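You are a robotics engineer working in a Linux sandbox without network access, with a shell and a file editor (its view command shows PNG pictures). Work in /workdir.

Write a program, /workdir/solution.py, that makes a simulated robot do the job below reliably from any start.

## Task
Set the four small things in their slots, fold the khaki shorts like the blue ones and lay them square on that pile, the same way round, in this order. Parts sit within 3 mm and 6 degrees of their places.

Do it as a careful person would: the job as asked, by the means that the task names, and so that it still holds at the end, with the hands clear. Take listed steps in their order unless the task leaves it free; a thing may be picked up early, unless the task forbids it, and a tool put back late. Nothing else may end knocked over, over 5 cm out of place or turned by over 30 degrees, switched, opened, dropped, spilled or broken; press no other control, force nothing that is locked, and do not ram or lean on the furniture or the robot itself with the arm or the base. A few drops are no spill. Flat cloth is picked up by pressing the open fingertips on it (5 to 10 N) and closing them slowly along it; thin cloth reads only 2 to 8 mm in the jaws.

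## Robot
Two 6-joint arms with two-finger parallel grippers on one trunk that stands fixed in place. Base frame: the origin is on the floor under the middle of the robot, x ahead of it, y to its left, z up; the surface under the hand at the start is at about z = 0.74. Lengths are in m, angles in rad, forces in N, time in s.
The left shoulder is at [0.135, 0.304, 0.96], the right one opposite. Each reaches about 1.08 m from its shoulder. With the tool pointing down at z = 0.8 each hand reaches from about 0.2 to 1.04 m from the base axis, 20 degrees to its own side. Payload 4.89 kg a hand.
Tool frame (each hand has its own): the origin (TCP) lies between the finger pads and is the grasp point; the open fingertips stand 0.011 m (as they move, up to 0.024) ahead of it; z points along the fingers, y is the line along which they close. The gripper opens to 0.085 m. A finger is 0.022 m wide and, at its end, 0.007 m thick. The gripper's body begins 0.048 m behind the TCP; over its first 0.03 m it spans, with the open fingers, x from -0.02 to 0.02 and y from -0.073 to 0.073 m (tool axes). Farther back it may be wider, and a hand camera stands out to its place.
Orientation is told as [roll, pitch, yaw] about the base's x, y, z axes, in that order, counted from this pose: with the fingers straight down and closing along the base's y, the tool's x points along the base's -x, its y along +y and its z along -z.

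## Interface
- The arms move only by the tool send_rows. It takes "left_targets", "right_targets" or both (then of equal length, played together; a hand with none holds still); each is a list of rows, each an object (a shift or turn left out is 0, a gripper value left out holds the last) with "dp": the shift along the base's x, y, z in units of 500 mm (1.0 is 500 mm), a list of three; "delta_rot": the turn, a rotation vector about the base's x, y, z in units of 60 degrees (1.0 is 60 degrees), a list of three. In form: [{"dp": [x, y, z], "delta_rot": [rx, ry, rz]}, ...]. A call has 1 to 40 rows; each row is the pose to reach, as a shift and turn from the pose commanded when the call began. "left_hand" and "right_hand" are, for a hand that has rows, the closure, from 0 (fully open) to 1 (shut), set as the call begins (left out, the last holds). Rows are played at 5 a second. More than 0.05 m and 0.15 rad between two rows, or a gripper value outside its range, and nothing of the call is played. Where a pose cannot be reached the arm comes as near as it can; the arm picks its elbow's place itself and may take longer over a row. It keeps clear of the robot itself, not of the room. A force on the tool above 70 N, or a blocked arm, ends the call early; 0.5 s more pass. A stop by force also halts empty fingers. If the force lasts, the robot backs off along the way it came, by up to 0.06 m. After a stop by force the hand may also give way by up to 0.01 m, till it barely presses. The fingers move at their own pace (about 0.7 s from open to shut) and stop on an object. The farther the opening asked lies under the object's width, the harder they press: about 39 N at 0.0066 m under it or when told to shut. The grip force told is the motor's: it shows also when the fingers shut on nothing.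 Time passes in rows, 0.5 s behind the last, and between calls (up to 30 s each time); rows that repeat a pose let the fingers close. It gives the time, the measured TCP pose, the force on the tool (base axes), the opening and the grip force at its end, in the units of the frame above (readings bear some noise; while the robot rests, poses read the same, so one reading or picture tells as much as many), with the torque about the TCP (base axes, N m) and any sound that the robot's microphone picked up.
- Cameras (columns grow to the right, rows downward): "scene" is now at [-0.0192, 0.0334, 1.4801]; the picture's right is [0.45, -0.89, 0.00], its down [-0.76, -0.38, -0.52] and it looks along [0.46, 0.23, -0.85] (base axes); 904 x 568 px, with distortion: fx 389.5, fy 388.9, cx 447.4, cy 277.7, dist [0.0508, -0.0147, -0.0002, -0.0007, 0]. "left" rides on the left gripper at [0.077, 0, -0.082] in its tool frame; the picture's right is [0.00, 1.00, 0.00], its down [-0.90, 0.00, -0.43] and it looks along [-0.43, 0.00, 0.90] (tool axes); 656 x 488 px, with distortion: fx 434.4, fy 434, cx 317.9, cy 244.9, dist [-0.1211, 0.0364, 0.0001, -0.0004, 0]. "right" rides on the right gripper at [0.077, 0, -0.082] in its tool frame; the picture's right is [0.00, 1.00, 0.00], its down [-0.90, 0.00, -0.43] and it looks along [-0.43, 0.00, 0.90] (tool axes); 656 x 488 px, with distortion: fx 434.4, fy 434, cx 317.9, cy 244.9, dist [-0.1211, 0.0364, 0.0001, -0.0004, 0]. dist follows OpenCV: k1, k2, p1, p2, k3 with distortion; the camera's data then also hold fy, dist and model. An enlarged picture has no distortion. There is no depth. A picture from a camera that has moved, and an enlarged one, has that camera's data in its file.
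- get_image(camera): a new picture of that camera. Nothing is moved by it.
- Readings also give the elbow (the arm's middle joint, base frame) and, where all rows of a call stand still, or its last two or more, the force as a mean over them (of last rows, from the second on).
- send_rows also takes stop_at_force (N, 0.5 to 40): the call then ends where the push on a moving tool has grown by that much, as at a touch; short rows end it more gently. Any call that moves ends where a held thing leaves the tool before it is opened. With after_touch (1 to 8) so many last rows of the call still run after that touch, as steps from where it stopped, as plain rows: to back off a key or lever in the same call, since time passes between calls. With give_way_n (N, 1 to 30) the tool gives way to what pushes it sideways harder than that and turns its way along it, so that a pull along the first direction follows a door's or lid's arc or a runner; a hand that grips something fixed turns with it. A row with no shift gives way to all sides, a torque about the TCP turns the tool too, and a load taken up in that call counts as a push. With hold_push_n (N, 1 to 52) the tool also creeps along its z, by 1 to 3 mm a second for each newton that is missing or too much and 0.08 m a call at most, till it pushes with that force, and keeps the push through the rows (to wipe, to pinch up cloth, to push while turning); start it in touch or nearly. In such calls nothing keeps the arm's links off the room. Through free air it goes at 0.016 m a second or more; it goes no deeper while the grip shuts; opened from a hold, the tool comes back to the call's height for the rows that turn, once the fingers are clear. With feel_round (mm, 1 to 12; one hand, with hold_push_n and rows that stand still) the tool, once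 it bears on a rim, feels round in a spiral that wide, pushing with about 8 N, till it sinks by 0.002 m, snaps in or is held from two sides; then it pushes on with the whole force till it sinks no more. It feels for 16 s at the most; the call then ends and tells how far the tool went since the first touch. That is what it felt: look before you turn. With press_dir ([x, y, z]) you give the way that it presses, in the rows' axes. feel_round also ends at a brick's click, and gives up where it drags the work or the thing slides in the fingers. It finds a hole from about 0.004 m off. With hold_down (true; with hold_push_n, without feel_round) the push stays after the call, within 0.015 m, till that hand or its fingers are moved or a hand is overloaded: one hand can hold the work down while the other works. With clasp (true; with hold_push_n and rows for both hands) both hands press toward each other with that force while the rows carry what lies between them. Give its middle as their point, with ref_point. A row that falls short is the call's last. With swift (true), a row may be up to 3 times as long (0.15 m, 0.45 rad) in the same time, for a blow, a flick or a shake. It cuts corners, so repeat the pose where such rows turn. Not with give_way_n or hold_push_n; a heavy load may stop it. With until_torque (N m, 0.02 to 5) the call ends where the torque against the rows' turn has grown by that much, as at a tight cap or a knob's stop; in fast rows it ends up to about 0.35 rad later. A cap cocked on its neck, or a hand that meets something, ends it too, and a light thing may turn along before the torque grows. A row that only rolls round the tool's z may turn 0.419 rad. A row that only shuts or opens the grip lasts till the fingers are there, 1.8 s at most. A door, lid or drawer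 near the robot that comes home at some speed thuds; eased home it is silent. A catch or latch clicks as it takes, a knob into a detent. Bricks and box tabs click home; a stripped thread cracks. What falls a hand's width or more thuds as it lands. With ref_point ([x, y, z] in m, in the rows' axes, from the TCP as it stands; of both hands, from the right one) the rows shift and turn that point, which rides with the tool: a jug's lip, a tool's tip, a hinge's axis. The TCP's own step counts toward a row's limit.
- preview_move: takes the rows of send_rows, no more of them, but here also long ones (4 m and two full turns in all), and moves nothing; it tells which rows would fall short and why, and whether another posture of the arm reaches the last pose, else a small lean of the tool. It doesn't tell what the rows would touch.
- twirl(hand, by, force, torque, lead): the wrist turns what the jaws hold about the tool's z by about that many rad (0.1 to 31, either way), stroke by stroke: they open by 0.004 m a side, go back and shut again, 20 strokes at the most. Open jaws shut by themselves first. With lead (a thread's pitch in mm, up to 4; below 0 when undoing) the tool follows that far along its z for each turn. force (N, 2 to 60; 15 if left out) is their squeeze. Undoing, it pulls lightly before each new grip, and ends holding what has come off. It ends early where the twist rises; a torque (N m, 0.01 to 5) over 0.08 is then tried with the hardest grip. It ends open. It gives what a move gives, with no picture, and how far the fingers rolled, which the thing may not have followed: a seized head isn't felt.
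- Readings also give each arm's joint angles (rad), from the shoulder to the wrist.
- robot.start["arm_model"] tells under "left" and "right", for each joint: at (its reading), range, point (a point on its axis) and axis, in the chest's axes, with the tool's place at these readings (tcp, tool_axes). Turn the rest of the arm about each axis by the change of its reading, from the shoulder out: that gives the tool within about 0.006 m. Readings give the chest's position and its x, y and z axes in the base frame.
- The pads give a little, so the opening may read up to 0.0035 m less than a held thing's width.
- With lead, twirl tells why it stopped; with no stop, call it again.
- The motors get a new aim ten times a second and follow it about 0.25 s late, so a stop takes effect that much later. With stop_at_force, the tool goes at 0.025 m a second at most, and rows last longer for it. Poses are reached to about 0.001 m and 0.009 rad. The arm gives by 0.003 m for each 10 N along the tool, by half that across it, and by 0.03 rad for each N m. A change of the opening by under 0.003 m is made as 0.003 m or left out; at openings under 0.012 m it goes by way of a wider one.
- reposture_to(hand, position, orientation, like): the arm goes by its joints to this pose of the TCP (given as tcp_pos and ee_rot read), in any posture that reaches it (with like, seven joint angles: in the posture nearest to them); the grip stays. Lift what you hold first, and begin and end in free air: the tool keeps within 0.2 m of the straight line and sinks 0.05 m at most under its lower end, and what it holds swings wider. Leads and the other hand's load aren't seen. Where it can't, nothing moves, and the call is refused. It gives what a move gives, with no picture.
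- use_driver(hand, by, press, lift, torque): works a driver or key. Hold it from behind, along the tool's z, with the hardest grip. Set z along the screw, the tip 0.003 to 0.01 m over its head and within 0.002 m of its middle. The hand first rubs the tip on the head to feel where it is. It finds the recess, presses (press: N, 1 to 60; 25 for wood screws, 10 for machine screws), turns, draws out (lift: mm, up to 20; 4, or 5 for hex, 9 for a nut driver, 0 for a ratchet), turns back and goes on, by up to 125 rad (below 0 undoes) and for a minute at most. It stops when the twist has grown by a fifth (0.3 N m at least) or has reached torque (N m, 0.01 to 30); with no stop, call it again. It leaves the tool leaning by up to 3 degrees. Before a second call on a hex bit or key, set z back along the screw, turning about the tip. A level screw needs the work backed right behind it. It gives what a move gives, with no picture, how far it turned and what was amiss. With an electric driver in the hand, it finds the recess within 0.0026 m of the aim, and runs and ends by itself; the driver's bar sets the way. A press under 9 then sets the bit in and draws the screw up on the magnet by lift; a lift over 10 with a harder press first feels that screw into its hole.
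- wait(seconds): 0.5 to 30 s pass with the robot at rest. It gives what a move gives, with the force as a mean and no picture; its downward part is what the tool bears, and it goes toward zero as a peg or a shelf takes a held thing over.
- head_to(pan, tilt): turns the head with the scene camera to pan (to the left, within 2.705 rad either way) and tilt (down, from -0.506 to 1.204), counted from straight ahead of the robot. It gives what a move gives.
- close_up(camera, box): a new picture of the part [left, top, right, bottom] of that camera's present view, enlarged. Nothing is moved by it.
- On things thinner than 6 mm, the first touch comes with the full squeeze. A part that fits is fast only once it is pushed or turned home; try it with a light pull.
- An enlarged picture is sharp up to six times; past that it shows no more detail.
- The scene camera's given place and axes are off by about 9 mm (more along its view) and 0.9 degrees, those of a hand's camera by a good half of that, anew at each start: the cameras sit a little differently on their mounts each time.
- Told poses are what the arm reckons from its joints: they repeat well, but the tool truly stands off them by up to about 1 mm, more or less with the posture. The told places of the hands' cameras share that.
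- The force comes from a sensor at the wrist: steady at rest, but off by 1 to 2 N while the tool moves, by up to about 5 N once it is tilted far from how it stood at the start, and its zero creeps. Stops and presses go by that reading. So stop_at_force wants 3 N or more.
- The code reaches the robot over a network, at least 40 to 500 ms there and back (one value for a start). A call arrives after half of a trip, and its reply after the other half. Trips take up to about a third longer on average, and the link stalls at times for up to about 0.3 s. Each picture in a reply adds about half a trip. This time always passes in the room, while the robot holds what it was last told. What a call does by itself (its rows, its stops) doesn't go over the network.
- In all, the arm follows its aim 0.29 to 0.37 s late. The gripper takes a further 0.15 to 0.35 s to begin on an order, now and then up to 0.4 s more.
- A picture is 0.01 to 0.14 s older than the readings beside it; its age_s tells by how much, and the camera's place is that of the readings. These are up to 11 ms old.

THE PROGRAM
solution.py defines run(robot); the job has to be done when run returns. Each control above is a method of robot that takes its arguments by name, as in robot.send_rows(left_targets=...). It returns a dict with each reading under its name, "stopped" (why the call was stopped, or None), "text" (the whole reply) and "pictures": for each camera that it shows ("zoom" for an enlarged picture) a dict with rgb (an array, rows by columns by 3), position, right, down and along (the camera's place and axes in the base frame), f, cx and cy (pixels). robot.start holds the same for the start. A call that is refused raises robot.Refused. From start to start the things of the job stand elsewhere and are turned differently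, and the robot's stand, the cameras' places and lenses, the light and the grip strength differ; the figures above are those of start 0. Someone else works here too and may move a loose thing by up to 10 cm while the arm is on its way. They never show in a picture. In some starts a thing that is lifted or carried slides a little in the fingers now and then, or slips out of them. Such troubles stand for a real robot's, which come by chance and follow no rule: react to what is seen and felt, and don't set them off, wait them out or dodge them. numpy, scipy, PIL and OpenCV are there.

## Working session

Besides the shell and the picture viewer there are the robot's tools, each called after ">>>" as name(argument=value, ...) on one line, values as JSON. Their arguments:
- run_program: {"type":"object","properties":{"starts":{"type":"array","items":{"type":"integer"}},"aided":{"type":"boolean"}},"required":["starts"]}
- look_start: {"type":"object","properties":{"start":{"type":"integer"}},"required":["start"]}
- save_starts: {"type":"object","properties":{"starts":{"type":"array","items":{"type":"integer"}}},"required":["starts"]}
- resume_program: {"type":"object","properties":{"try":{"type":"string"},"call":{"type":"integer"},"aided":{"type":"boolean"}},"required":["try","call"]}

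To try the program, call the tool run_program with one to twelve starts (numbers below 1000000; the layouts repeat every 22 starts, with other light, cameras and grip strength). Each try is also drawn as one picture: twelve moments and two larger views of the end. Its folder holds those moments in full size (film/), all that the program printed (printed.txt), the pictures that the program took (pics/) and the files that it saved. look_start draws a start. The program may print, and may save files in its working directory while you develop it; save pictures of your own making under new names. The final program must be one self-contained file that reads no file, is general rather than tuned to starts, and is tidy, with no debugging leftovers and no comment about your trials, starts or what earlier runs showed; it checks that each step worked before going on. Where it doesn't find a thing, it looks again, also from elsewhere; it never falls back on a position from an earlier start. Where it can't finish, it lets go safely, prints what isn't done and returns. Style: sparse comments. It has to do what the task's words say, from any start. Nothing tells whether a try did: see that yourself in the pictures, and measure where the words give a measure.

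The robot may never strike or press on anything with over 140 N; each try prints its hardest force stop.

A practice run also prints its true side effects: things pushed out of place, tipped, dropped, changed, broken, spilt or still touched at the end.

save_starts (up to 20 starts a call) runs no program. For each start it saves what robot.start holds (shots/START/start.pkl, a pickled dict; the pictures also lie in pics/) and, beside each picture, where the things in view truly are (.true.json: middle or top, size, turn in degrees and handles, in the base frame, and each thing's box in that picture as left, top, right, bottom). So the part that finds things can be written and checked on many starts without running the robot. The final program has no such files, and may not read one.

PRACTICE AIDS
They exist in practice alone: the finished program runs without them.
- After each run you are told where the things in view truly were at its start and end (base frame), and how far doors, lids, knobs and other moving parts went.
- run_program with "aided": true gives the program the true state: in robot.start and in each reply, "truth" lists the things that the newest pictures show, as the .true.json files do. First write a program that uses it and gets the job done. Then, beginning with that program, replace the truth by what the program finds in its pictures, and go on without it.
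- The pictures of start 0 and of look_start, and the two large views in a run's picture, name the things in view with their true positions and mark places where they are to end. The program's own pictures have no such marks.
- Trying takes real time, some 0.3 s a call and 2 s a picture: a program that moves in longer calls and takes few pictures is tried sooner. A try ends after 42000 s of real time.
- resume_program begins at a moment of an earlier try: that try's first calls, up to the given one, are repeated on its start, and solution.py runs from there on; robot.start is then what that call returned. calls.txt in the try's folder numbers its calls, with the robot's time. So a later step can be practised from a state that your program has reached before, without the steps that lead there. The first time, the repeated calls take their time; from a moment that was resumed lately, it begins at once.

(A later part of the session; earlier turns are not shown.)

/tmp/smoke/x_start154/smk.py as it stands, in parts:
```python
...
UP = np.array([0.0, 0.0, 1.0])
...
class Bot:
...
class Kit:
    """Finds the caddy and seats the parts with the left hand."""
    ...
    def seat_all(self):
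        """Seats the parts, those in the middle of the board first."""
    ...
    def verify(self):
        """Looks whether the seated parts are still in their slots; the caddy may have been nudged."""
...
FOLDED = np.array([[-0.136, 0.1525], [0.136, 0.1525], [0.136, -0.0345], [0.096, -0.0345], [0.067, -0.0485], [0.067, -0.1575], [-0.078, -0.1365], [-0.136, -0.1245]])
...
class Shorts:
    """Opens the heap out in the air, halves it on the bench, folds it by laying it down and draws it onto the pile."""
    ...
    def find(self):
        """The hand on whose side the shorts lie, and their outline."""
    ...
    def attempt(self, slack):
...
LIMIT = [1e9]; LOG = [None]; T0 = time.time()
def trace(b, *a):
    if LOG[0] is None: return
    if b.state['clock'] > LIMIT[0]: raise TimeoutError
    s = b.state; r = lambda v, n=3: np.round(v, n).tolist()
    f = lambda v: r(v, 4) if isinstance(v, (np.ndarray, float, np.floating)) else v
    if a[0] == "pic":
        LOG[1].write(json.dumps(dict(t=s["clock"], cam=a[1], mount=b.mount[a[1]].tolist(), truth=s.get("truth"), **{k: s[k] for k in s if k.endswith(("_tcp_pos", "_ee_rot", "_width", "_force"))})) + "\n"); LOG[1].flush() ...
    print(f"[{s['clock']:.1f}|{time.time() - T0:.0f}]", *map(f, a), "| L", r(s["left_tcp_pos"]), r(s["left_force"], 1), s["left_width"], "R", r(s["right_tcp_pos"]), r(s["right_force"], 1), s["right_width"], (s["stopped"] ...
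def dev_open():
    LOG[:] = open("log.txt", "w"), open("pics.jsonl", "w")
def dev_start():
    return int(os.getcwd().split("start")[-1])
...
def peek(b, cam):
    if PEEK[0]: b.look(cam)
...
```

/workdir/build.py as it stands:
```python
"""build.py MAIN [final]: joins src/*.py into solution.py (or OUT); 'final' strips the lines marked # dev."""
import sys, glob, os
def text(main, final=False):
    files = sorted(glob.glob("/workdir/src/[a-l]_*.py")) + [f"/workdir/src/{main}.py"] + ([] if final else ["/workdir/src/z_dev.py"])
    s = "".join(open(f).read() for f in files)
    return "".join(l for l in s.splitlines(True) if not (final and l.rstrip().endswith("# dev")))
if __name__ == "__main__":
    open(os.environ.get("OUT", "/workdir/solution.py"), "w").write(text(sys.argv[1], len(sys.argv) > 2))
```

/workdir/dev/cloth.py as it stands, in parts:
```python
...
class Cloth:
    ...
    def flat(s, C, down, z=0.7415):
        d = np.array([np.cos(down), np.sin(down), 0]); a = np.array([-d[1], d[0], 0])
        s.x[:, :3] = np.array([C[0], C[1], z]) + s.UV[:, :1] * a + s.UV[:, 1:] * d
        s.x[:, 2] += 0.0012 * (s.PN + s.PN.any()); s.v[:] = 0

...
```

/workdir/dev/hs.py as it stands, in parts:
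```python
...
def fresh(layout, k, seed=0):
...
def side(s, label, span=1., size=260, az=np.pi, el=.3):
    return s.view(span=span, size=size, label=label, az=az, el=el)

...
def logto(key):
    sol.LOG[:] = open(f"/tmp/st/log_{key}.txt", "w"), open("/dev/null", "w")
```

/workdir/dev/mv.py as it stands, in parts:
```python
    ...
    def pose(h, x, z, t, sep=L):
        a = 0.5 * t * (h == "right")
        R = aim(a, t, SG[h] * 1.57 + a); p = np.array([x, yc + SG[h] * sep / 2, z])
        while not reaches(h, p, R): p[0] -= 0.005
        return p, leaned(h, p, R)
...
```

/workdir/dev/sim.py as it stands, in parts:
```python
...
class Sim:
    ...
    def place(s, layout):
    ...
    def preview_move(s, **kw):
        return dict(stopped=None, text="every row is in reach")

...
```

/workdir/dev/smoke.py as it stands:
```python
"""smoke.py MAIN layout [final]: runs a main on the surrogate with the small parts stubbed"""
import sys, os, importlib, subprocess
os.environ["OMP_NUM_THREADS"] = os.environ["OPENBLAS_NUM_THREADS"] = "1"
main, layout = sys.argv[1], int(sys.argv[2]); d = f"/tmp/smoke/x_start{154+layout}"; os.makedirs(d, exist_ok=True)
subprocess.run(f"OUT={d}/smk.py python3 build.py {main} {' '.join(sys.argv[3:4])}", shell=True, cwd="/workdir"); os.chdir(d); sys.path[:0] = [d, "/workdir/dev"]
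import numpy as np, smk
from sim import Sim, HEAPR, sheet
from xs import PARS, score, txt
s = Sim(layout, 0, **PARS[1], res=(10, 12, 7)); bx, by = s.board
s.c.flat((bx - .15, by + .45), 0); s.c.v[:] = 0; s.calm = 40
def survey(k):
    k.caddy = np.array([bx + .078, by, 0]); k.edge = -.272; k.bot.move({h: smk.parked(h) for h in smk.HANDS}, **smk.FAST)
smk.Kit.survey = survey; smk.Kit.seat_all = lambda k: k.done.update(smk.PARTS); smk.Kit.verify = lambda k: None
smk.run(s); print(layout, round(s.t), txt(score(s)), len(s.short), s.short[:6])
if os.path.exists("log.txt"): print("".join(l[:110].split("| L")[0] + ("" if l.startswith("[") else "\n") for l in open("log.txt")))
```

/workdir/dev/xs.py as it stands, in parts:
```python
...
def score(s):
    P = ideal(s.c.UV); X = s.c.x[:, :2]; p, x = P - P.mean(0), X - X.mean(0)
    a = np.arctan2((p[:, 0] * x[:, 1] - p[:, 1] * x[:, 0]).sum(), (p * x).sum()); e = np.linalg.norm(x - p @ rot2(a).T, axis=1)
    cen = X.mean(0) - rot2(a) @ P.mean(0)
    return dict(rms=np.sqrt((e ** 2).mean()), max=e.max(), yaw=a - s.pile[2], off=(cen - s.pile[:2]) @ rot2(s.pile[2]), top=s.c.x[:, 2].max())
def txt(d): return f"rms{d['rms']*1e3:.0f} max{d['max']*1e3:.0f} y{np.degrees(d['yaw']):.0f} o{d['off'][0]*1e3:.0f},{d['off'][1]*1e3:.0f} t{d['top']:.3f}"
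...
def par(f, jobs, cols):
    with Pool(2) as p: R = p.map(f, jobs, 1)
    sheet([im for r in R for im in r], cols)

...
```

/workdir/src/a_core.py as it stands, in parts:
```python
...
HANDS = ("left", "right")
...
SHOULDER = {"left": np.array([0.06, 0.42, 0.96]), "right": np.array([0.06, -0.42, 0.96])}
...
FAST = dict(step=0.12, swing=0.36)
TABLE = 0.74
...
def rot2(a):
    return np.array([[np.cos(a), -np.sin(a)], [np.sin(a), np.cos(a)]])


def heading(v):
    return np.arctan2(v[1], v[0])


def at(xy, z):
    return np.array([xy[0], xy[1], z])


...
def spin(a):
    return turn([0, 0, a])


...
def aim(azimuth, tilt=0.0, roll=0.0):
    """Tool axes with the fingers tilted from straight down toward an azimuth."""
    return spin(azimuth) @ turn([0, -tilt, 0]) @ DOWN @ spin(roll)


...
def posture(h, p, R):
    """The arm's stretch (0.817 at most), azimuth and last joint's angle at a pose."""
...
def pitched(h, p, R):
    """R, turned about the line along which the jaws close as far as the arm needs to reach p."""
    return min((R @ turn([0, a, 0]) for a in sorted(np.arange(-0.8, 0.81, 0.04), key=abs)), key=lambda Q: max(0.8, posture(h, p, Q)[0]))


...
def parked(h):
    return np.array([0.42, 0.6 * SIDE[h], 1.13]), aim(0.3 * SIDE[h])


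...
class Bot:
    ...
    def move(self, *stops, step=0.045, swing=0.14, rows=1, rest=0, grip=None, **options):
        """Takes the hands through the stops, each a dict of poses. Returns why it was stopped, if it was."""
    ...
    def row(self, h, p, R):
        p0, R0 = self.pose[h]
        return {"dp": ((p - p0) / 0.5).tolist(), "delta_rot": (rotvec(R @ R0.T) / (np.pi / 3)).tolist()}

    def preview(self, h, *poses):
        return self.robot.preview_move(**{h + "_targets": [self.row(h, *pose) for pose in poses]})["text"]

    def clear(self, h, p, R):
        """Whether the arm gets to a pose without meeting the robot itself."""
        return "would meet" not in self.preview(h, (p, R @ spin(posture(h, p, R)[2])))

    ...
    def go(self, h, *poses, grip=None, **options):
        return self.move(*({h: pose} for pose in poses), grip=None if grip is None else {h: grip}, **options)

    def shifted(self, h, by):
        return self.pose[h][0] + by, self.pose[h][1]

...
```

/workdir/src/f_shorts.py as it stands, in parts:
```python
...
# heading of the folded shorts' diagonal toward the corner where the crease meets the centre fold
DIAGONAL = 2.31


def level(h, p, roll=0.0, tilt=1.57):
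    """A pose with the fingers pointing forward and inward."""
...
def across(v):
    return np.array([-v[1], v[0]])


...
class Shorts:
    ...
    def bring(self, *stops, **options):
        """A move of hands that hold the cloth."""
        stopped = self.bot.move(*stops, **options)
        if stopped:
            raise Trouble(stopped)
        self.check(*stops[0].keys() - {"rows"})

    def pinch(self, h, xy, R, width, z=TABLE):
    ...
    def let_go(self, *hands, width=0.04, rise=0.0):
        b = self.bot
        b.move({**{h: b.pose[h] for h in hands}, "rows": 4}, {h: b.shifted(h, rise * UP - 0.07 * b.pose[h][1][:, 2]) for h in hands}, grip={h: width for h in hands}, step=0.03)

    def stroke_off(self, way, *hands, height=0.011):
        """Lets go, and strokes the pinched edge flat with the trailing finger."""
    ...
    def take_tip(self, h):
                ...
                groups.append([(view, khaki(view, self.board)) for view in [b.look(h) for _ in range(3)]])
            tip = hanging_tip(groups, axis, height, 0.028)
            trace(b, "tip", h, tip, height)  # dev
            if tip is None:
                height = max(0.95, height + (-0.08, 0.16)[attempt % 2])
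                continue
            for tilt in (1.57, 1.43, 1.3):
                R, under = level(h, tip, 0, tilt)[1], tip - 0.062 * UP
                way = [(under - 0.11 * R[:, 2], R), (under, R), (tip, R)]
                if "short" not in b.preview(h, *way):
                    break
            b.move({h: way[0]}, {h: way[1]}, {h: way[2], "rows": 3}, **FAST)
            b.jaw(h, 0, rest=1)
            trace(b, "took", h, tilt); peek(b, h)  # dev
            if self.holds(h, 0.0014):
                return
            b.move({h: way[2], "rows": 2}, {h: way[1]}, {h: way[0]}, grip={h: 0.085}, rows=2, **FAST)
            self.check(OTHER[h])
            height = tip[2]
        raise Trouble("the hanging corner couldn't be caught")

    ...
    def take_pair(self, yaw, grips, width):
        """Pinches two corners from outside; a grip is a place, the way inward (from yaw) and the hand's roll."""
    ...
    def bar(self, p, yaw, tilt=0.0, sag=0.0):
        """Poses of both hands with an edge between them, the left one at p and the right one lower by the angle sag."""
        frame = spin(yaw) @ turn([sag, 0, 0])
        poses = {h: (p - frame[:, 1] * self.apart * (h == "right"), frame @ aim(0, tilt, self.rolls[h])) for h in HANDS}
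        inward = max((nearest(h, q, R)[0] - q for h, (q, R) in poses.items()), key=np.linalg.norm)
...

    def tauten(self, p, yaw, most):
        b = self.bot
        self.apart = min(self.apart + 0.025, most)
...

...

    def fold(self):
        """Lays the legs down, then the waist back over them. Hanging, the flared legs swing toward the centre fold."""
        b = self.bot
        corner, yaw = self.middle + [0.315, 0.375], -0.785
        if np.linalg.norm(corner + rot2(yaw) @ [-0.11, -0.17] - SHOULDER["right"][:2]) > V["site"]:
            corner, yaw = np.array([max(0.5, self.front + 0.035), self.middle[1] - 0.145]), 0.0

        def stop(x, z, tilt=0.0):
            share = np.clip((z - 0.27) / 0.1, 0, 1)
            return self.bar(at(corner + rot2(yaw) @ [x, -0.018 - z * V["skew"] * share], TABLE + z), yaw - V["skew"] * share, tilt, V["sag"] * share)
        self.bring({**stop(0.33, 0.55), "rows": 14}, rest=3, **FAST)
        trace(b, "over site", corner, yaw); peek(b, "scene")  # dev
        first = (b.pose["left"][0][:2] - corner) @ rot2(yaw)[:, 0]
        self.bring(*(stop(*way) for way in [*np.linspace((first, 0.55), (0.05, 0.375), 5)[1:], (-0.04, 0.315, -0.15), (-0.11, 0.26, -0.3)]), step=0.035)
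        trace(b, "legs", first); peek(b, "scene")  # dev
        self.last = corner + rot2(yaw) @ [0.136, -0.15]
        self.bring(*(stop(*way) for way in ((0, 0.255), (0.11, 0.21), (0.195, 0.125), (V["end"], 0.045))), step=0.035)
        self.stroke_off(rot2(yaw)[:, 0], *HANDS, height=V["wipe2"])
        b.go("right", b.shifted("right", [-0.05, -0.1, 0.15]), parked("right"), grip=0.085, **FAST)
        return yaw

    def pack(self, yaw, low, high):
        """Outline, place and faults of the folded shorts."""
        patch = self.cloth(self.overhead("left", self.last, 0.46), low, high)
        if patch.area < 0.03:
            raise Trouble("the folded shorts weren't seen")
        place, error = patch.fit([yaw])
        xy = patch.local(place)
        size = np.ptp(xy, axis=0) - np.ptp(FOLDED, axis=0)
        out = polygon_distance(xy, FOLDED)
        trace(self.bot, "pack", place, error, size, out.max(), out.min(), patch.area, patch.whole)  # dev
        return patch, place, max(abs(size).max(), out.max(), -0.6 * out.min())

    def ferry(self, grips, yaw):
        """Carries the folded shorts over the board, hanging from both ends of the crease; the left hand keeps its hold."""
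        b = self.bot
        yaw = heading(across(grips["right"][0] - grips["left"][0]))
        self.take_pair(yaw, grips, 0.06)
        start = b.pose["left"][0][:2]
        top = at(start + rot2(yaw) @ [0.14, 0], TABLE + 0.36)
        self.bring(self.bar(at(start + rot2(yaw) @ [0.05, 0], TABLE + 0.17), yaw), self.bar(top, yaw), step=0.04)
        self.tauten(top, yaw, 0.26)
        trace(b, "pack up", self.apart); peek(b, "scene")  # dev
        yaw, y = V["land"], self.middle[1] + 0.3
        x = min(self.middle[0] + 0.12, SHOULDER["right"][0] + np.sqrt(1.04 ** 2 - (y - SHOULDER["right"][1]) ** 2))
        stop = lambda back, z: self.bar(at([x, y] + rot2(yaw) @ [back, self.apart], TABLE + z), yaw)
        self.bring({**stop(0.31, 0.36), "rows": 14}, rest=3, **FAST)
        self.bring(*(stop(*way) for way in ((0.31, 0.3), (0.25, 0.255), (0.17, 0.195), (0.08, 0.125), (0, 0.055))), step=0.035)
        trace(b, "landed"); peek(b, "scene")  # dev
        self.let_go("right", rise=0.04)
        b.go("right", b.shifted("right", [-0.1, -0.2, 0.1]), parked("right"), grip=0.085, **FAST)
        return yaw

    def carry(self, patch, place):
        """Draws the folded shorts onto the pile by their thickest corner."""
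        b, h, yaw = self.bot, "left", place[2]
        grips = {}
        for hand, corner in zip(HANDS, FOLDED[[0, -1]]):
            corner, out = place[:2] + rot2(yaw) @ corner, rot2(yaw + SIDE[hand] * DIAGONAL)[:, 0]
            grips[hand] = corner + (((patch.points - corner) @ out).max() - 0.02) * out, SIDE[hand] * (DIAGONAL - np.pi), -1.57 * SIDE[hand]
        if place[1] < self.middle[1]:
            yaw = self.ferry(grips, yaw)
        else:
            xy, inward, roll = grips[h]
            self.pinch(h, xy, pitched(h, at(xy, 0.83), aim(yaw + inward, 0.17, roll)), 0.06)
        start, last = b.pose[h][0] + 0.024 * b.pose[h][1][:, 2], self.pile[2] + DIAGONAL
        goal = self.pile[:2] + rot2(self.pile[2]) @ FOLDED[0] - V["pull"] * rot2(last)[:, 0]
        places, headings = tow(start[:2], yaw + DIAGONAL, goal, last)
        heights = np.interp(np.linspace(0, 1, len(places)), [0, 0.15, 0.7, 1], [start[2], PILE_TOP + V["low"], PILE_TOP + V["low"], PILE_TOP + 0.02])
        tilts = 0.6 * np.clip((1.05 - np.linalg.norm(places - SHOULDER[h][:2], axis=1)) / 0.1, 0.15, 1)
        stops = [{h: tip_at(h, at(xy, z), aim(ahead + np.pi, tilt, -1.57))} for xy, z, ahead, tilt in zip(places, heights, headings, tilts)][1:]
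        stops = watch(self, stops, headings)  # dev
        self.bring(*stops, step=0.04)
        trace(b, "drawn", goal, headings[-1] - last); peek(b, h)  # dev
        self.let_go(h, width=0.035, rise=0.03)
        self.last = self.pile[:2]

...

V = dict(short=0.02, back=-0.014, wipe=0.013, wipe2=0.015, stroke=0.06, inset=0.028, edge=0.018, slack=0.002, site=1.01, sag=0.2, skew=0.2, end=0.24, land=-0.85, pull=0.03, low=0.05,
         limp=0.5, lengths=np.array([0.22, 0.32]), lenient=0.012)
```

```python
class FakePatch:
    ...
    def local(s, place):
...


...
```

```bash
cd /workdir; cp src/f_shorts.py /tmp/f_shorts_pre9.py
python3 - <<'E'
import re
p='src/a_core.py'; s=open(p).read()
s=s.replace('''    def preview(self, h, *poses):
        return self.robot.preview_move(**{h + "_targets": [self.row(h, *pose) for pose in poses]})["text"]
''','''    def preview(self, *stops):
        return self.robot.preview_move(**{h + "_targets": [self.row(h, *stop[h]) for stop in stops] for h in stops[0]})["text"]
''')
s=s.replace('''self.preview(h, (p, R @ spin(posture(h, p, R)[2])))''','''self.preview({h: (p, R @ spin(posture(h, p, R)[2]))})''')
open(p,'w').write(s)
p='src/f_shorts.py'; s=open(p).read()
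s=s.replace('''                way = [(under - 0.11 * R[:, 2], R), (under, R), (tip, R)]
                if "short" not in b.preview(h, *way):
                    break
            b.move({h: way[0]}, {h: way[1]}, {h: way[2], "rows": 3}, **FAST)
''','''                way = [{h: (p, R)} for p in (under - 0.11 * R[:, 2], under, tip)]
                if "short" not in b.preview(*way):
                    break
            b.move(way[0], way[1], {**way[2], "rows": 3}, **FAST)
''')
s=s.replace('''b.move({h: way[2], "rows": 2}, {h: way[1]}, {h: way[0]}, grip''','''b.move(way[2], way[1], way[0], grip''')
a=s.index("    def fold(self):"); z=s.index("    def pack(self")
s=s[:a]+'''    def laying(self, corner, yaw, x, z, tilt=0.0):
        """The hands' poses over a site. Hanging, the flared legs swing toward the centre fold, which a slant makes up for."""
        share = np.clip((z - 0.27) / 0.1, 0, 1)
        return self.bar(at(corner + rot2(yaw) @ [x, -0.018 - z * V["skew"] * share], TABLE + z), yaw - V["skew"] * share, tilt, V["sag"] * share)

    def site(self):
        """Where the crease is to meet the centre fold, and the fold's heading: left of the board if both arms get there."""
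        yaw = -0.785
        corners = [self.middle + offset for offset in ((0.315, 0.375), (0.33, 0.325), (0.345, 0.28))]
        corners = [corner for corner in corners if np.linalg.norm(corner + rot2(yaw) @ [-0.11, -0.17] - SHOULDER["right"][:2]) < V["site"]]
        if not corners:
            return np.array([max(0.5, self.front + 0.035), self.middle[1] - 0.135]), 0.0
        clear = lambda corner: "would meet" not in self.bot.preview(*(self.laying(corner, yaw, *way) for way in LEGS))
        return next(filter(clear, corners), corners[-1]), yaw

    def fold(self):
        """Lays the legs down, then the waist back over them."""
        b = self.bot
        corner, yaw = self.site()
        stop = lambda way: self.laying(corner, yaw, *way)
        self.bring({**stop(LEGS[0]), "rows": 14}, rest=3, **FAST)
        trace(b, "over site", corner - self.middle, yaw); peek(b, "scene")  # dev
        first = (b.pose["left"][0][:2] - corner) @ rot2(yaw)[:, 0]
        self.bring(*map(stop, [*np.linspace((first, LEGS[0][1]), LEGS[1], 5)[1:], *LEGS[2:]]), step=0.035)
        trace(b, "legs", first); peek(b, "scene")  # dev
        self.last = corner + rot2(yaw) @ [0.136, -0.15]
        self.bring(*map(stop, ((0, 0.255), (0.11, 0.21), (0.195, 0.125), (V["end"], 0.045))), step=0.035)
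        self.stroke_off(rot2(yaw)[:, 0], *HANDS, height=V["wipe2"])
        b.go("right", b.shifted("right", [-0.05, -0.1, 0.15]), parked("right"), grip=0.085, **FAST)
        return yaw

'''+s[z:]
s=s.replace('''DIAGONAL = 2.31
''','''DIAGONAL = 2.31
# the waistband's way (ahead of the crease, height, tilt) while the legs are laid down
LEGS = [(0.33, 0.55), (0.05, 0.375), (-0.04, 0.315, -0.15), (-0.11, 0.26, -0.3)]
''')
a=s.index("    def ferry(self"); z=s.index("        start, last = b.pose[h][0] + 0.024")
s=s[:a]+'''    def landing(self, yaw):
        y = self.middle[1] + 0.32
        x = min(self.middle[0] + 0.12, SHOULDER["right"][0] + np.sqrt(1.04 ** 2 - (y - SHOULDER["right"][1]) ** 2))
        way = (0.31, 0.36), (0.31, 0.3), (0.25, 0.255), (0.17, 0.195), (0.08, 0.125), (0, 0.055)
        return [self.bar(at([x, y] + rot2(yaw) @ [back, self.apart], TABLE + z), yaw) for back, z in way]

    def ferry(self, patch, place, grip):
        """Carries the folded shorts over the board, hanging from both ends of the crease; the left hand keeps its hold."""
        b, xy = self.bot, patch.local(place)
        y = FOLDED[-1, 1] + 0.04
        end = place[:2] + rot2(place[2]) @ [xy[np.argsort(abs(xy[:, 1] - y) + (xy[:, 0] > 0))[:5], 0].mean() + 0.02, y]
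        end[0] = max(end[0], self.front + 0.035)
        yaw = heading(across(end - grip[0]))
        self.take_pair(yaw, {"left": grip, "right": (end, 0, -1.57)}, 0.06)
        start = b.pose["left"][0][:2]
        top = at(start + rot2(yaw) @ [0.14, 0], TABLE + 0.36)
        self.bring(self.bar(at(start + rot2(yaw) @ [0.05, 0], TABLE + 0.17), yaw), self.bar(top, yaw), step=0.04)
        self.tauten(top, yaw, 0.235)
        trace(b, "pack up", self.apart); peek(b, "scene")  # dev
        yaw = next((yaw for yaw in (-0.85, -0.7) if "would meet" not in b.preview(*self.landing(yaw))), -0.55)
        first, *rest = self.landing(yaw)
        self.bring({**first, "rows": 14}, rest=3, **FAST)
        self.bring(*rest, step=0.035)
        trace(b, "landed", yaw); peek(b, "scene")  # dev
        self.let_go("right", rise=0.04)
        b.go("right", b.shifted("right", [-0.1, -0.2, 0.1]), parked("right"), grip=0.085, **FAST)
        return yaw

    def carry(self, patch, place):
        """Draws the folded shorts onto the pile by their thickest corner."""
        b, h, yaw = self.bot, "left", place[2]
        corner, out = place[:2] + rot2(yaw) @ FOLDED[0], rot2(yaw + DIAGONAL)[:, 0]
        xy = corner + (((patch.points - corner) @ out).max() - 0.02) * out
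        if place[1] < self.middle[1] - 0.1:
            yaw = self.ferry(patch, place, (xy, DIAGONAL - np.pi, -1.57))
        else:
            self.pinch(h, xy, pitched(h, at(xy, 0.83), aim(yaw + DIAGONAL - np.pi, 0.17, -1.57)), 0.06)
'''+s[z:]
s=s.replace("land=-0.85, ","")
open(p,'w').write(s)
E
grep -n "preview" src/*.py | cut -c1-160; cat src/m_prev.py | head -20; grep -n "def preview_move" -A6 dev/sim.py
```

```text
src/a_core.py:177:    def preview(self, *stops):
src/a_core.py:178:        return self.robot.preview_move(**{h + "_targets": [self.row(h, *stop[h]) for stop in stops] for h in stops[0]})["text"]
src/a_core.py:182:        return "would meet" not in self.preview({h: (p, R @ spin(posture(h, p, R)[2]))})
src/f_shorts.py:220:                if "short" not in b.preview(*way):
src/f_shorts.py:398:        clear = lambda corner: "would meet" not in self.bot.preview(*(self.laying(corner, yaw, *way) for way in LEGS))
src/f_shorts.py:448:        yaw = next((yaw for yaw in (-0.85, -0.7) if "would meet" not in b.preview(*self.landing(yaw))), -0.55)
src/m_prev.py:9:            return robot.preview_move(**args)["text"]


def run(robot):
    dev_open()
    try:
        b = Bot(robot); out = open("probe.txt", "w")
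        def pv(*stops):
            args = {h + "_targets": [b.row(h, *s[h]) for s in stops] for h in stops[0]}
            return robot.preview_move(**args)["text"]
        b.move({h: parked(h) for h in HANDS}, **FAST)
        b.move({"right": level("right", TOP, 1.57), "left": beside("left")}, **FAST)
        R = aim(-0.45, 1.13); b.go("left", (at([.635, .01], .97) - R @ (LENS + 0.3 * LENS_AXES[:, 2]), R), **FAST)
        print(b.state["text"][:300], file=out)
        seen = set()
        for az in (0.7, 1.0, 1.3):
            for tilt in (1.57, 1.3):
                for back in (.11, .07):
                    line = ""
                    for x in (.53, .58, .63, .68, .73):
                        for y in (-.08, 0, .08):
193:    def preview_move(s, **kw):
194-        return dict(stopped=None, text="every row is in reach")
195-
196-    def wait(s, seconds):
197-        s.idle(seconds + s.lat); return s.reply()
198-
199-    def head_to(s, pan, tilt):
```

```bash
cd /workdir; cat > src/m_prev.py <<'E'


class FakeKit:
    edge = -0.272
    def __init__(s, m): s.m = np.array(m)
    def world(s, xy, z): return at(s.m + [0.078, 0] + xy, z)


def run(robot):
    dev_open()
    try:
        b = Bot(robot); out = open("probe.txt", "w")
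        short = lambda t: "ok" if "short" not in t else t[t.find("would fall short"):][:170].replace("\n", " ")
        b.move({h: parked(h) for h in HANDS}, **FAST)
        for name, m in dict(L0=(.395, .03), L1=(.495, .03), L2=(.395, .13), L3=(.445, .18), L6=(.495, .08), L7=(.445, .08), L10=(.495, .13), L14=(.495, .23), L4=(.795, .13), L5=(.745, .08), L12=(.845, .08)).items():
            sh = Shorts(b, FakeKit(m)); sh.rolls = {"left": 1.57, "right": -1.57}; sh.apart = 0.145
            b.move(sh.bar(np.array([max(sh.front + .05, .6), .36, 1.29]), 0), **FAST)
            corner, yaw = sh.site()
            print(name, "site", (corner - sh.middle).round(3), yaw, short(b.preview(*(sh.laying(corner, yaw, *w) for w in LEGS + [(0, 0.255), (0.11, 0.21), (0.195, 0.125), (V["end"], 0.045)]))), file=out)
            if yaw == 0:
                sh.rolls = {"left": -1.57 - (DIAGONAL - np.pi), "right": -1.57}; sh.apart = 0.225
                b.move(sh.bar(at(corner + [0.14, -0.015], 1.1), 0), **FAST)
                for yaw in (-.85, -.7, -.55):
                    print("  land", yaw, short(b.preview(*sh.landing(yaw))), sh.landing(yaw)[0]["right"][0].round(3), sh.landing(yaw)[-1]["left"][0].round(3), file=out)
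        out.close()
    except Exception:
        print(traceback.format_exc()[-600:])
E
python3 dev/smoke.py m_prev 0 | cut -c1-300; cat /tmp/smoke/x_start154/probe.txt; python3 build.py m_prev
```

```text
0 30 rms210 max514 y134 o26,-388 t0.744 0 []

L0 site [0.315 0.375] -0.785 ok
L1 site [0.315 0.375] -0.785 ok
L2 site [0.315 0.375] -0.785 ok
L3 site [0.345 0.28 ] -0.785 ok
L6 site [0.315 0.375] -0.785 ok
L7 site [0.315 0.375] -0.785 ok
L10 site [0.33  0.325] -0.785 ok
L14 site [ 0.005 -0.135] 0.0 ok
  land -0.85 ok [0.64  0.317 1.1  ] [0.604 0.698 0.795]
  land -0.7 ok [0.672 0.35  1.1  ] [0.58  0.722 0.795]
  land -0.55 ok [0.699 0.388 1.1  ] [0.553 0.742 0.795]
L4 site [-0.159 -0.135] 0.0 ok
  land -0.85 ok [0.834 0.217 1.1  ] [0.799 0.598 0.795]
  land -0.7 ok [0.867 0.25  1.1  ] [0.775 0.622 0.795]
  land -0.55 ok [0.871 0.269 1.1  ] [0.747 0.642 0.795]
L5 site [-0.159 -0.135] 0.0 ok
  land -0.85 ok [0.904 0.167 1.1  ] [0.869 0.548 0.795]
  land -0.7 ok [0.929 0.195 1.1  ] [0.845 0.572 0.795]
  land -0.55 ok [0.92  0.206 1.1  ] [0.817 0.592 0.795]
L12 site [-0.159 -0.135] 0.0 ok
  land -0.85 ok [0.904 0.167 1.1  ] [0.869 0.548 0.795]
  land -0.7 ok [0.929 0.195 1.1  ] [0.845 0.572 0.795]
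  land -0.55 ok [0.92  0.206 1.1  ] [0.817 0.592 0.795]
```

>>> run_program(starts=[154], aided=true)

```text
start 154: the program ran to its end; ended at 52 s after 47 calls; force stops 0; side effects: none; picture: runs/019_start154/film.png
truly, at the start (base frame, m): sorting magnet middle [0.279, -0.094, 0.757], turned -13.0 degrees; yellow chalk middle [0.361, 0.138, 0.761], turned 65.0 degrees; insulating tape middle [0.283, -0.015, 0.761], turned -90.0 degrees; rubbing stone middle [0.353, -0.047, 0.762], turned 94.0 degrees; khaki work shorts middle [0.359, 0.504, 0.775], its own corners (two of the hem, then the upper outer ends) [[0.407, 0.49, 0.741], [0.4, 0.611, 0.741], [0.291, 0.62, 0.744], [0.267, 0.472, 0.743]], the middle of its top edge [0.338, 0.576, 0.741], 17% lying open; slotted caddy middle [0.473, 0.03, 0.759], turned -90.0 degrees; small board middle [0.395, 0.03, 0.746], turned -90.0 degrees
truly, at the end (base frame, m): sorting magnet middle [0.279, -0.094, 0.757], turned -13.0 degrees; yellow chalk middle [0.361, 0.138, 0.761], turned 65.0 degrees; insulating tape middle [0.283, -0.015, 0.761], turned -90.0 degrees; rubbing stone middle [0.353, -0.047, 0.762], turned 94.0 degrees; khaki work shorts middle [0.359, 0.504, 0.775], its own corners (two of the hem, then the upper outer ends) [[0.407, 0.49, 0.741], [0.4, 0.611, 0.741], [0.291, 0.62, 0.744], [0.267, 0.472, 0.743]], the middle of its top edge [0.338, 0.576, 0.741], 17% lying open
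```

```bash
cd /workdir; cat runs/019_start154/probe.txt | cut -c1-260
```

```text
L0 site [0.33  0.325] -0.785 ok
L1 site [0.315 0.375] -0.785 ok
L2 site [0.315 0.375] -0.785 ok
L3 site [0.345 0.28 ] -0.785 ok
L6 site [0.315 0.375] -0.785 ok
L7 site [0.315 0.375] -0.785 ok
L10 site [0.33  0.325] -0.785 ok
L14 site [ 0.005 -0.135] 0.0 ok
  land -0.85 ok [0.64  0.317 1.1  ] [0.604 0.698 0.795]
  land -0.7 ok [0.672 0.35  1.1  ] [0.58  0.722 0.795]
  land -0.55 ok [0.699 0.388 1.1  ] [0.553 0.742 0.795]
L4 site [-0.159 -0.135] 0.0 ok
  land -0.85 ok [0.834 0.217 1.1  ] [0.799 0.598 0.795]
  land -0.7 ok [0.867 0.25  1.1  ] [0.775 0.622 0.795]
  land -0.55 ok [0.871 0.269 1.1  ] [0.747 0.642 0.795]
L5 site [-0.159 -0.135] 0.0 ok
  land -0.85 ok [0.904 0.167 1.1  ] [0.869 0.548 0.795]
  land -0.7 ok [0.929 0.195 1.1  ] [0.845 0.572 0.795]
  land -0.55 ok [0.92  0.206 1.1  ] [0.817 0.592 0.795]
L12 site [-0.159 -0.135] 0.0 ok
  land -0.85 ok [0.904 0.167 1.1  ] [0.869 0.548 0.795]
  land -0.7 ok [0.929 0.195 1.1  ] [0.845 0.572 0.795]
  land -0.55 ok [0.92  0.206 1.1  ] [0.817 0.592 0.795]
```

```bash
cd /workdir; cat > src/m_dev1.py <<'E'


A, B, C = dict(sag=.2, skew=.2), dict(sag=.25, skew=.3), dict(sag=.1, skew=.25)
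VARIANTS = {176: A, 177: B, 178: C, 179: A, 186: B, 195: C, 180: A, 181: B, 188: C, 191: A, 192: B, 190: A}


def run(robot):
    dev_open(); V.update(VARIANTS.get(dev_start(), {}), lenient=1)
    try:
        b = Bot(robot); kit = Kit(b)
        kit.survey()
        kit.seat_all(); trace(b, "done", kit.done)
        sh = Shorts(b, kit); t0 = b.state["clock"]; LIMIT[0] = t0 + 255
        try:
            while b.state["clock"] - t0 < 125:
                try:
                    sh.attempt(0.025); trace(b, "NEAT"); break
                except Trouble as e:
                    trace(b, "TROUBLE", e)
        except TimeoutError:
            return
        LIMIT[0] = 1e9
        if not any(map(sh.holds, HANDS)):
            b.go("left", b.shifted("left", 0.05 * UP), parked("left"), **FAST)
            kit.verify(); trace(b, "verified", kit.done)
    except Exception:
        LOG[0].write(traceback.format_exc()); print(traceback.format_exc()[-120:])
E
(timeout 570 python3 dev/smoke.py m_dev1 3 > /tmp/sm3.txt 2>&1 &) ; timeout 570 python3 dev/smoke.py m_dev1 12 > /tmp/sm12.txt 2>&1; sleep 5; cut -c1-2500 /tmp/sm3.txt; cut -c1-2500 /tmp/sm12.txt
```

```text
3 144 rms145 max444 y159 o282,-432 t0.823 1 [(63.0, 'left', [0.688, 0.576, 1.226], 0.016)]
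[1.9|0] done {'magnet', 'stone', 'tape', 'chalk'} [4.7|0] found left [0.4912, 0.6154] 0.1502 [0.4912, 0.6154] [9.0|0] touch left [10.6|2] pinch left [18.0|10] hoisted left [22.8|15] tip right [0.6124, -0.0372, 1.305] 1.285 [26.3|19] took right 1.57 [32.9|26] swapped right [37.4|30] tip left [0.6325, -0.0387, 1.025] 0.99 [40.9|33] took left 1.57 [45.1|37] spread 0.6165 0.325 -0.0046 0.4215 [58.2|49] laid 0.476 0.5764 [60.5|49] waistband None [0.4849, 0.4334] 0.0163 0.1079 [61.7|49] waistband None [0.4853, 0.4324] 0.0162 0.1276 [61.7|49] TROUBLE the waistband doesn't lie flat [65.3|49] ASTRAY 8 8 0.0156  [66.7|49] ASTRAY 3 3 0.0156  [72.6|49] found left [0.6843, 0.5561] 0.1315 [0.6843, 0.5561] [76.9|49] touch left [78.5|51] pinch left [85.2|57] hoisted left [90.0|62] tip right [0.6717, -0.0764, 1.305] 1.3 [93.5|65] took right 1.57 [100.0|72] swapped right [104.6|77] tip left [0.5987, -0.0291, 1.055] 0.99 [108.1|80] took left 1.57 [112.2|84] spread 0.5863 0.285 0.0267 0.384 [125.4|96] laid 0.476 0.5764 [127.6|96] waistband [0.5498, 0.7887] [0.5167, 0.4573] 0.0139 0.0976 [131.6|96] touch left [133.2|97] pinch left [137.2|102] halved [142.3|105] doubled None [0.5018, 0.4533] [0.5333, 0.623] [0.5167, 0.4573] [142.3|105] TROUBLE the waistband isn't folded in half [143.8|105] verified {'magnet', 'stone', 'tape', 'chalk'} 
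12 214 rms104 max242 y7 o-131,-980 t1.645 0 []
[1.9|0] done {'tape', 'magnet', 'chalk', 'stone'} [5.3|0] found left [0.9151, 0.5526] 0.1717 [0.9151, 0.5526] [9.8|0] touch left [11.4|2] pinch left [18.1|10] hoisted left [22.9|15] tip right [0.7622, -0.0459, 1.29] 1.29 [26.3|18] took right 1.57 [33.1|25] swapped right [37.7|30] tip left [0.707, -0.0102, 1.06] 0.975 [41.2|33] took left 1.57 [45.3|37] spread 0.5804 0.215 0.0294 0.2632 [56.9|49] tip left [0.7138, -0.0063, 1.055] 1.0 [60.4|52] took left 1.57 [64.5|56] spread 0.5851 0.235 0.1843 0.2425 [76.1|67] tip left [0.7382, -0.0152, 1.065] 1.0 [79.6|70] took left 1.57 [86.2|76] swapped left [90.8|81] tip right [0.7475, -0.0455, 1.075] 1.025 [94.3|84] took right 1.57 [100.8|90] swapped right [105.4|95] tip left [0.6679, 0.0807, 1.09] 1.025 [108.9|98] took left 1.57 [115.5|105] swapped left [115.5|105] TROUBLE the hems weren't found [126.1|114] hoisted left [130.7|118] tip right [0.7035, 0.0203, 1.045] 0.97 [134.2|122] took right 1.57 [140.8|129] swapped right [145.4|134] tip left [0.6634, 0.0557, 1.07] 0.97 [148.8|137] took left 1.57 [155.4|145] swapped left [160.0|150] tip right [0.6605, -0.0515, 1.085] 1.005 [163.5|154] took right 1.57 [170.1|162] swapped right [174.6|167] tip left [0.6764, -0.0011, 1.055] 0.98 [178.1|171] took left 1.57 [184.7|179] swapped left [189.3|185] tip right [0.7517, -0.0067, 1.085] 1.075 [192.8|189] took right 1.57 [199.3|196] swapped right [203.9|201] tip left [0.7074, 0.0711, 1.085] 1.035 [207.4|205] took left 1.57 [214.0|212] swapped left [214.0|212] TROUBLE the hems weren't found 
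```

```bash
cd /workdir; cat dev/s12.py; cat dev/hs.py | cut -c1-220; ls /tmp/st | head -40 | tr '\n' ' '; python3 dev/lg.py 015 160 | cut -c1-1500
```

```text
"""whole attempt on the surrogate. s12.py "[(layout,par,var)]" """
from hs import *
def f(job):
    layout,k,var=job; tag=f"{layout}_{k}"+"".join(f"_{a}{b}" for a,b in var.items()); logto("all"+tag)
    sh=fresh(layout,k,layout); s=sh.bot.robot; ims=[]; V0=dict(sol.V); sol.V.update(var); sol.V["lenient"]=1; ot=sol.trace
    def tr(b,*a):
        ot(b,*a); P={h:s.H[h].p for h in HANDS}
        if a[0]=="laid": save(sh,"laid",f"{layout}_{k}")
        if a[0] in ("waistband","doubled","pack"):
            s.H["left"].p=np.array([0,2,1.]); ims.append(top(s,f"{tag} "+(txt(score(s))[:24] if a[0] in ("pack",) else ""),size=240,span=.8 if a[0] in("waistband","doubled") else .5)); s.H["left"].p=P["left"]
        if a[0] in ("over site",): ims.append(side(s,f"{a[0]} {s.t:.0f}",size=240,span=.7,az=np.pi+a[2]))
    sol.trace=tr
    try:
        held(sh,"right" if layout in HEAPR else "left"); sh.attempt(.03); r="ok"
    except Trouble as e: r=str(e)
    except Exception: r=traceback.format_exc()
    sol.trace=ot; sol.V.update(V0)
    print(tag,r,txt(score(s)),round(s.t),len(s.short),s.short[:3],flush=True)
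    return (ims[:6]+[np.zeros((240,240,3),np.uint8)]*6)[:6]
if __name__=="__main__": par(f,eval(sys.argv[1]),6)
"""Harness: Shorts on the surrogate.  run(layout, par, first, last, **overrides)"""
import os, subprocess, pickle, sys, io, traceback
os.environ["OMP_NUM_THREADS"] = os.environ["OPENBLAS_NUM_THREADS"] = "1"
subprocess.run("OUT=dev/sol.py python3 build.py m_none", shell=True, cwd="/workdir")
import numpy as np, cv2
cv2.setNumThreads(1)
from sim import Sim, sheet, HEAPR
from xs import PARS, score, txt, par
import sol
from sol import *
sol.PEEK[0] = False

def fresh(layout, k, seed=0):
    s = Sim(layout, seed, **PARS[k], res=(10, 12, 7)); bx, by = s.board
    b = Bot(s); kit = Kit(b); kit.caddy = np.array([bx + .078, by, 0]); kit.edge = -.272
    sh = Shorts(b, kit); s.calm = 40
    s.c.flat((bx - .15, by + .45), 0); s.c.v[:] = 0
    b.move({h: parked(h) for h in HANDS}, grip={h: 0.085 for h in HANDS}, **FAST)
    b.call("head_to", pan=0, tilt=.35)
    sh.pile = np.array(s.pile)
    return sh

def held(sh, h="left", uv=None):
    s, b = sh.bot.robot, sh.bot
    uv = uv or (s.rng.uniform(-.06, .06), s.rng.uniform(.08, .2))
    s.c.flat((s.board[0] - .15, s.board[1] + .45), 0)
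    if h == "right": s.c.flat((.5, -.25), 0, .8)
    s.attach(h, uv, aim(0)); s.calm = 0; b.call("wait", seconds=.2); b.pose[h] = b.measured(h)
    return h

def top(s, label, span=.7, size=260, at=None):
    return s.view(at=at, span=span, size=size, label=label)
def side(s, label, span=1., size=260, az=np.pi, el=.3):
    return s.view(span=span, size=size, label=label, az=az, el=el)

def save(sh, stage, key, *extra): pickle.dump((sh, extra), open(f"/tmp/st/{stage}_{key}.pkl", "wb"))
def load(stage, key):
    sh, extra = pickle.load(open(f"/tmp/st/{stage}_{key}.pkl", "rb")); sh.bot.robot.short = []
    return (sh, *extra)
def logto(key):
    sol.LOG[:] = open(f"/tmp/st/log_{key}.txt", "w"), open("/dev/null", "w")
band_0_1.pkl band_0_1_7.pkl band_0_1_7_bite0.022.pkl band_0_1_7_sag0.15_site0.pkl band_0_1_7_sag0_site0.pkl band_0_1_7_site0_bite0.03.pkl band_12_2_5.pkl band_14_0.pkl band_14_0_12.pkl band_14_0_5_sag0.15_site0.pkl band_14_0_5_sag0_site0.pkl band_14_0_7.pkl band_17_3.pkl band_17_3_12.pkl band_17_3_12_bite0.022.pkl band_17_3_12_sag0.15_site0.pkl band_17_3_12_sag0_site0.pkl band_17_3_12_site0_bite0.03.pkl band_17_3_7.pkl band_5_2_14.pkl band_9_1.pkl band_9_1_12.pkl fold_0_1.pkl fold_0_1_7.pkl fold_0_1_7_bite0.022.pkl fold_0_1_7_sag0.15_site0.pkl fold_0_1_7_sag0_site0.pkl fold_0_1_7_site0_bite0.03.pkl fold_12_2_5.pkl fold_14_0.pkl fold_14_0_12.pkl fold_14_0_5_sag0.15_site0.pkl fold_14_0_5_sag0_site0.pkl fold_14_0_7.pkl fold_17_3.pkl fold_17_3_12.pkl fold_17_3_12_bite0.022.pkl fold_17_3_12_sag0.15_site0.pkl fold_17_3_12_sag0_site0.pkl fold_17_3_12_site0_bite0.03.pkl == 160 layout 6
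149 done 4; 153 found left [.462,.583] 0.039 [.462,.583]; 158 grabbed left w9.6/85.2; 163 STOPPED  stopped in row 18 (left hand): the held thing left the tool; the comma; 166 TROUBLE the cloth isn't in the fingers w0.5/85.2; 181 found left [.514,.244] 0.056 [.544,.184]; 191 pinch left w4.3/85.2; 204 tip right [.655,-.039,1.215] 1.175; 214 took right w4.3/4.1; 227 tip left [.626,0.088,1.005] 0.97; 229 ASTRAY left [.626,0.088,1.005] .050; 232 took left w0.0/2.9; 234 ASTRAY left [.527,.171,.943] .009; 239 tip left [.640,.084,1.005] 1.005; 248 took left w2.9/2.9; 252 spread .641 0.41 -.008 0.425; 269 laid ; 272 pile [.565,.941,-.106] 0.003 .069 False; 275 waistband [0.533,.679] [0.535,.309] 0.004 .125; 283 pinch left w3.1/60.7; 287 halved  w2.9/60.7; 294 doubled [0.519,.470] [.529,0.284] [0.534,.494] [0.535,.309]; 304 pinch right w84.7/5.3; 314 pinch left w6.7/5.3; 321 hanging .148 w5.5/5.3; 326 over site [.810,.455] -0.785; 330 legs  w4.8/4.8; 338 ASTRAY left [1.0168,.223,.834] .004; 338 ASTRAY right [.911,.118,.838] .009; 344 pack [.816,0.256,-.826] .007 [.010,-.018] .014 -.025 .069 True w85.2/85.2; 354 pinch left w5.5/85.2; 360 drawn [.461,1.0875] -.000 w4.3/85.2; 365 pack [.565,.923,-.154] .004 [.012,-.018] .011 -0.017 .069 False w85.2/85.2; 365 edges [-.003,.006,.007,-.008] [-.000,-.018,-.048]; 365 NEAT ; 386 verified 4
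```

```bash
cd /workdir; ls /tmp/st | grep laid | tr '\n' ' '; cat > dev/s13.py <<'E'
"""from a flat lay on. s13.py "[(layout,par,var)]" """
from hs import *
def f(job):
    layout,k,var=job; tag=f"{layout}_{k}"+"".join(f"_{a}{b}" for a,b in var.items()); logto("flat"+tag)
    sh=fresh(layout,k,layout); s=sh.bot.robot; ims=[]; V0=dict(sol.V); sol.V.update(var); sol.V["lenient"]=1; ot=sol.trace
    x = max(sh.front + 0.06, min(0.54, 0.62 - 0.8 * sh.middle[1])); y = np.clip(np.sqrt(max(0, 0.915 ** 2 - (x - 0.055) ** 2)) - 0.236, sh.middle[1] + 0.34, sh.middle[1] + 0.41)
    s.c.flat((x,y),0); s.c.v[:]=0; sh.last=np.array([x+.07,y])
    sh.take_hems=lambda h:None; sh.regain=lambda:None; sh.lay_out=lambda:None
    def tr(b,*a):
        ot(b,*a); P={h:s.H[h].p for h in HANDS}
        if a[0] in ("doubled","pack","landed"):
            s.H["left"].p=np.array([0,2,1.]); ims.append(top(s,f"{tag} "+(txt(score(s))[:24] if a[0] in ("pack",) else ""),size=240,span=.8 if a[0] in("waistband","doubled") else .5)); s.H["left"].p=P["left"]
        if a[0] in ("over site",): ims.append(side(s,f"{a[0]} {s.t:.0f}",size=240,span=.7,az=np.pi+a[2]))
    sol.trace=tr
    try: sh.attempt(.03); r="ok"
    except Trouble as e: r=str(e)
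    except Exception: r=traceback.format_exc()
    sol.trace=ot; sol.V.update(V0)
    print(tag,r,txt(score(s)),round(s.t),len(s.short),s.short[:3],flush=True)
    return (ims[:5]+[np.zeros((240,240,3),np.uint8)]*5)[:5]
if __name__=="__main__": par(f,eval(sys.argv[1]),5)
E
cd dev; timeout 560 python3 s13.py "[(3,1,{}),(12,1,{}),(14,0,{}),(5,2,{})]"; grep -n "def par" -A8 xs.py | cut -c1-200
```

```text
laid_0_1.pkl laid_0_1_12.pkl laid_0_1_14.pkl laid_0_1_5.pkl laid_0_1_7.pkl laid_0_2.pkl laid_12_1.pkl laid_12_2.pkl laid_12_2_12.pkl laid_12_2_14.pkl laid_12_2_5.pkl laid_12_2_7.pkl laid_14_0.pkl laid_14_0_12.pkl laid_14_0_14.pkl laid_14_0_5.pkl laid_14_0_7.pkl laid_14_1.pkl laid_17_3.pkl laid_17_3_12.pkl laid_17_3_14.pkl laid_17_3_5.pkl laid_17_3_7.pkl laid_4_1.pkl laid_4_1_12.pkl laid_4_1_14.pkl laid_4_1_5.pkl laid_4_1_7.pkl laid_4_2.pkl laid_5_2.pkl laid_5_2_12.pkl laid_5_2_14.pkl laid_5_2_5.pkl laid_5_2_7.pkl laid_9_1.pkl laid_9_1_12.pkl laid_9_1_14.pkl laid_9_1_5.pkl laid_9_1_7.pkl 3_1 the shorts don't lie neatly on the pile rms40 max159 y-1 o-28,30 t0.829 82 0 []
12_1 the shorts don't lie neatly on the pile rms100 max293 y27 o-28,32 t0.866 111 1 [(106.4, 'left', 'RAM', np.float64(-0.009))]
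14_0 the shorts don't lie neatly on the pile rms53 max144 y10 o-15,0 t0.841 111 0 []
5_2 the shorts don't lie neatly on the pile rms49 max97 y8 o-16,-7 t0.820 112 3 [(109.4, 'left', [0.711, 1.066, 0.949], 0.004), (109.4, 'left', [0.727, 1.041, 0.972], 0.007), (109.4, 'left', [0.743, 1.016, 0.996], 0.005)]
29:def par(f, jobs, cols):
30-    with Pool(2) as p: R = p.map(f, jobs, 1)
31-    sheet([im for r in R for im in r], cols)
32-
33-def doubled2(s, C):
34-    """two-panel shorts, halved, waistband at C running to -y, legs to +x"""
35-    u, v = s.c.UV.T; k = np.sign(np.round(u, 4)); P = s.c.PN
36-    s.c.x[:, 0] = C[0] + v; s.c.x[:, 1] = C[1] - np.abs(u) - (k == 0) * 0.0015 * P
37-    s.c.x[:, 2] = 0.7415 + 0.004 + k * (0.0028 - 0.0012 * P); s.c.v[:] = 0; s.calm = 0; s.idle(1)
```

View /workdir/pics/m.png

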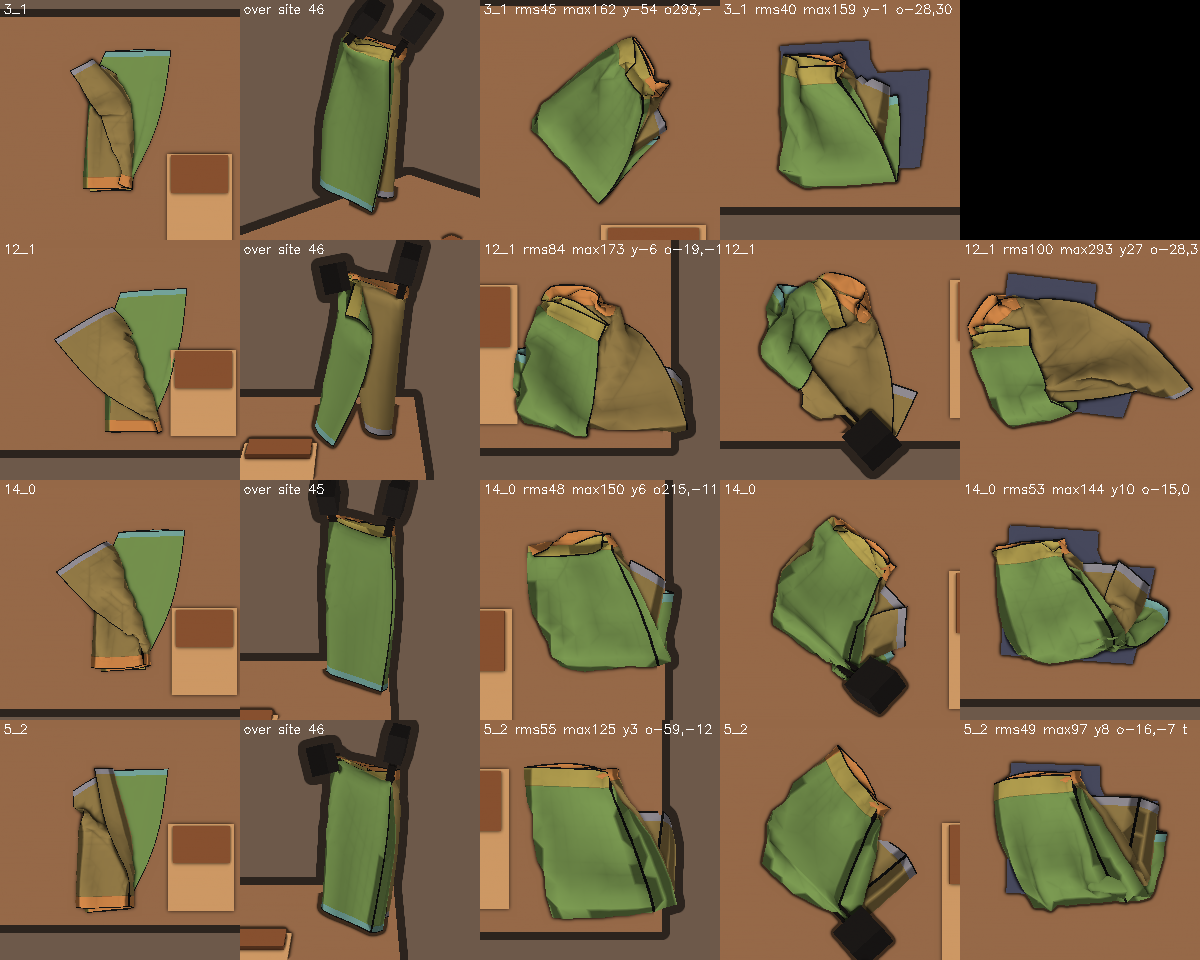

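```bash
cd /workdir; python3 build.py m_dev1; python3 -m pyflakes solution.py 2>/dev/null | head; tail -32 solution.py | head -3
```

```text
        LIMIT[0] = 1e9
        if not any(map(sh.holds, HANDS)):
            b.go("left", b.shifted("left", 0.05 * UP), parked("left"), **FAST)
```

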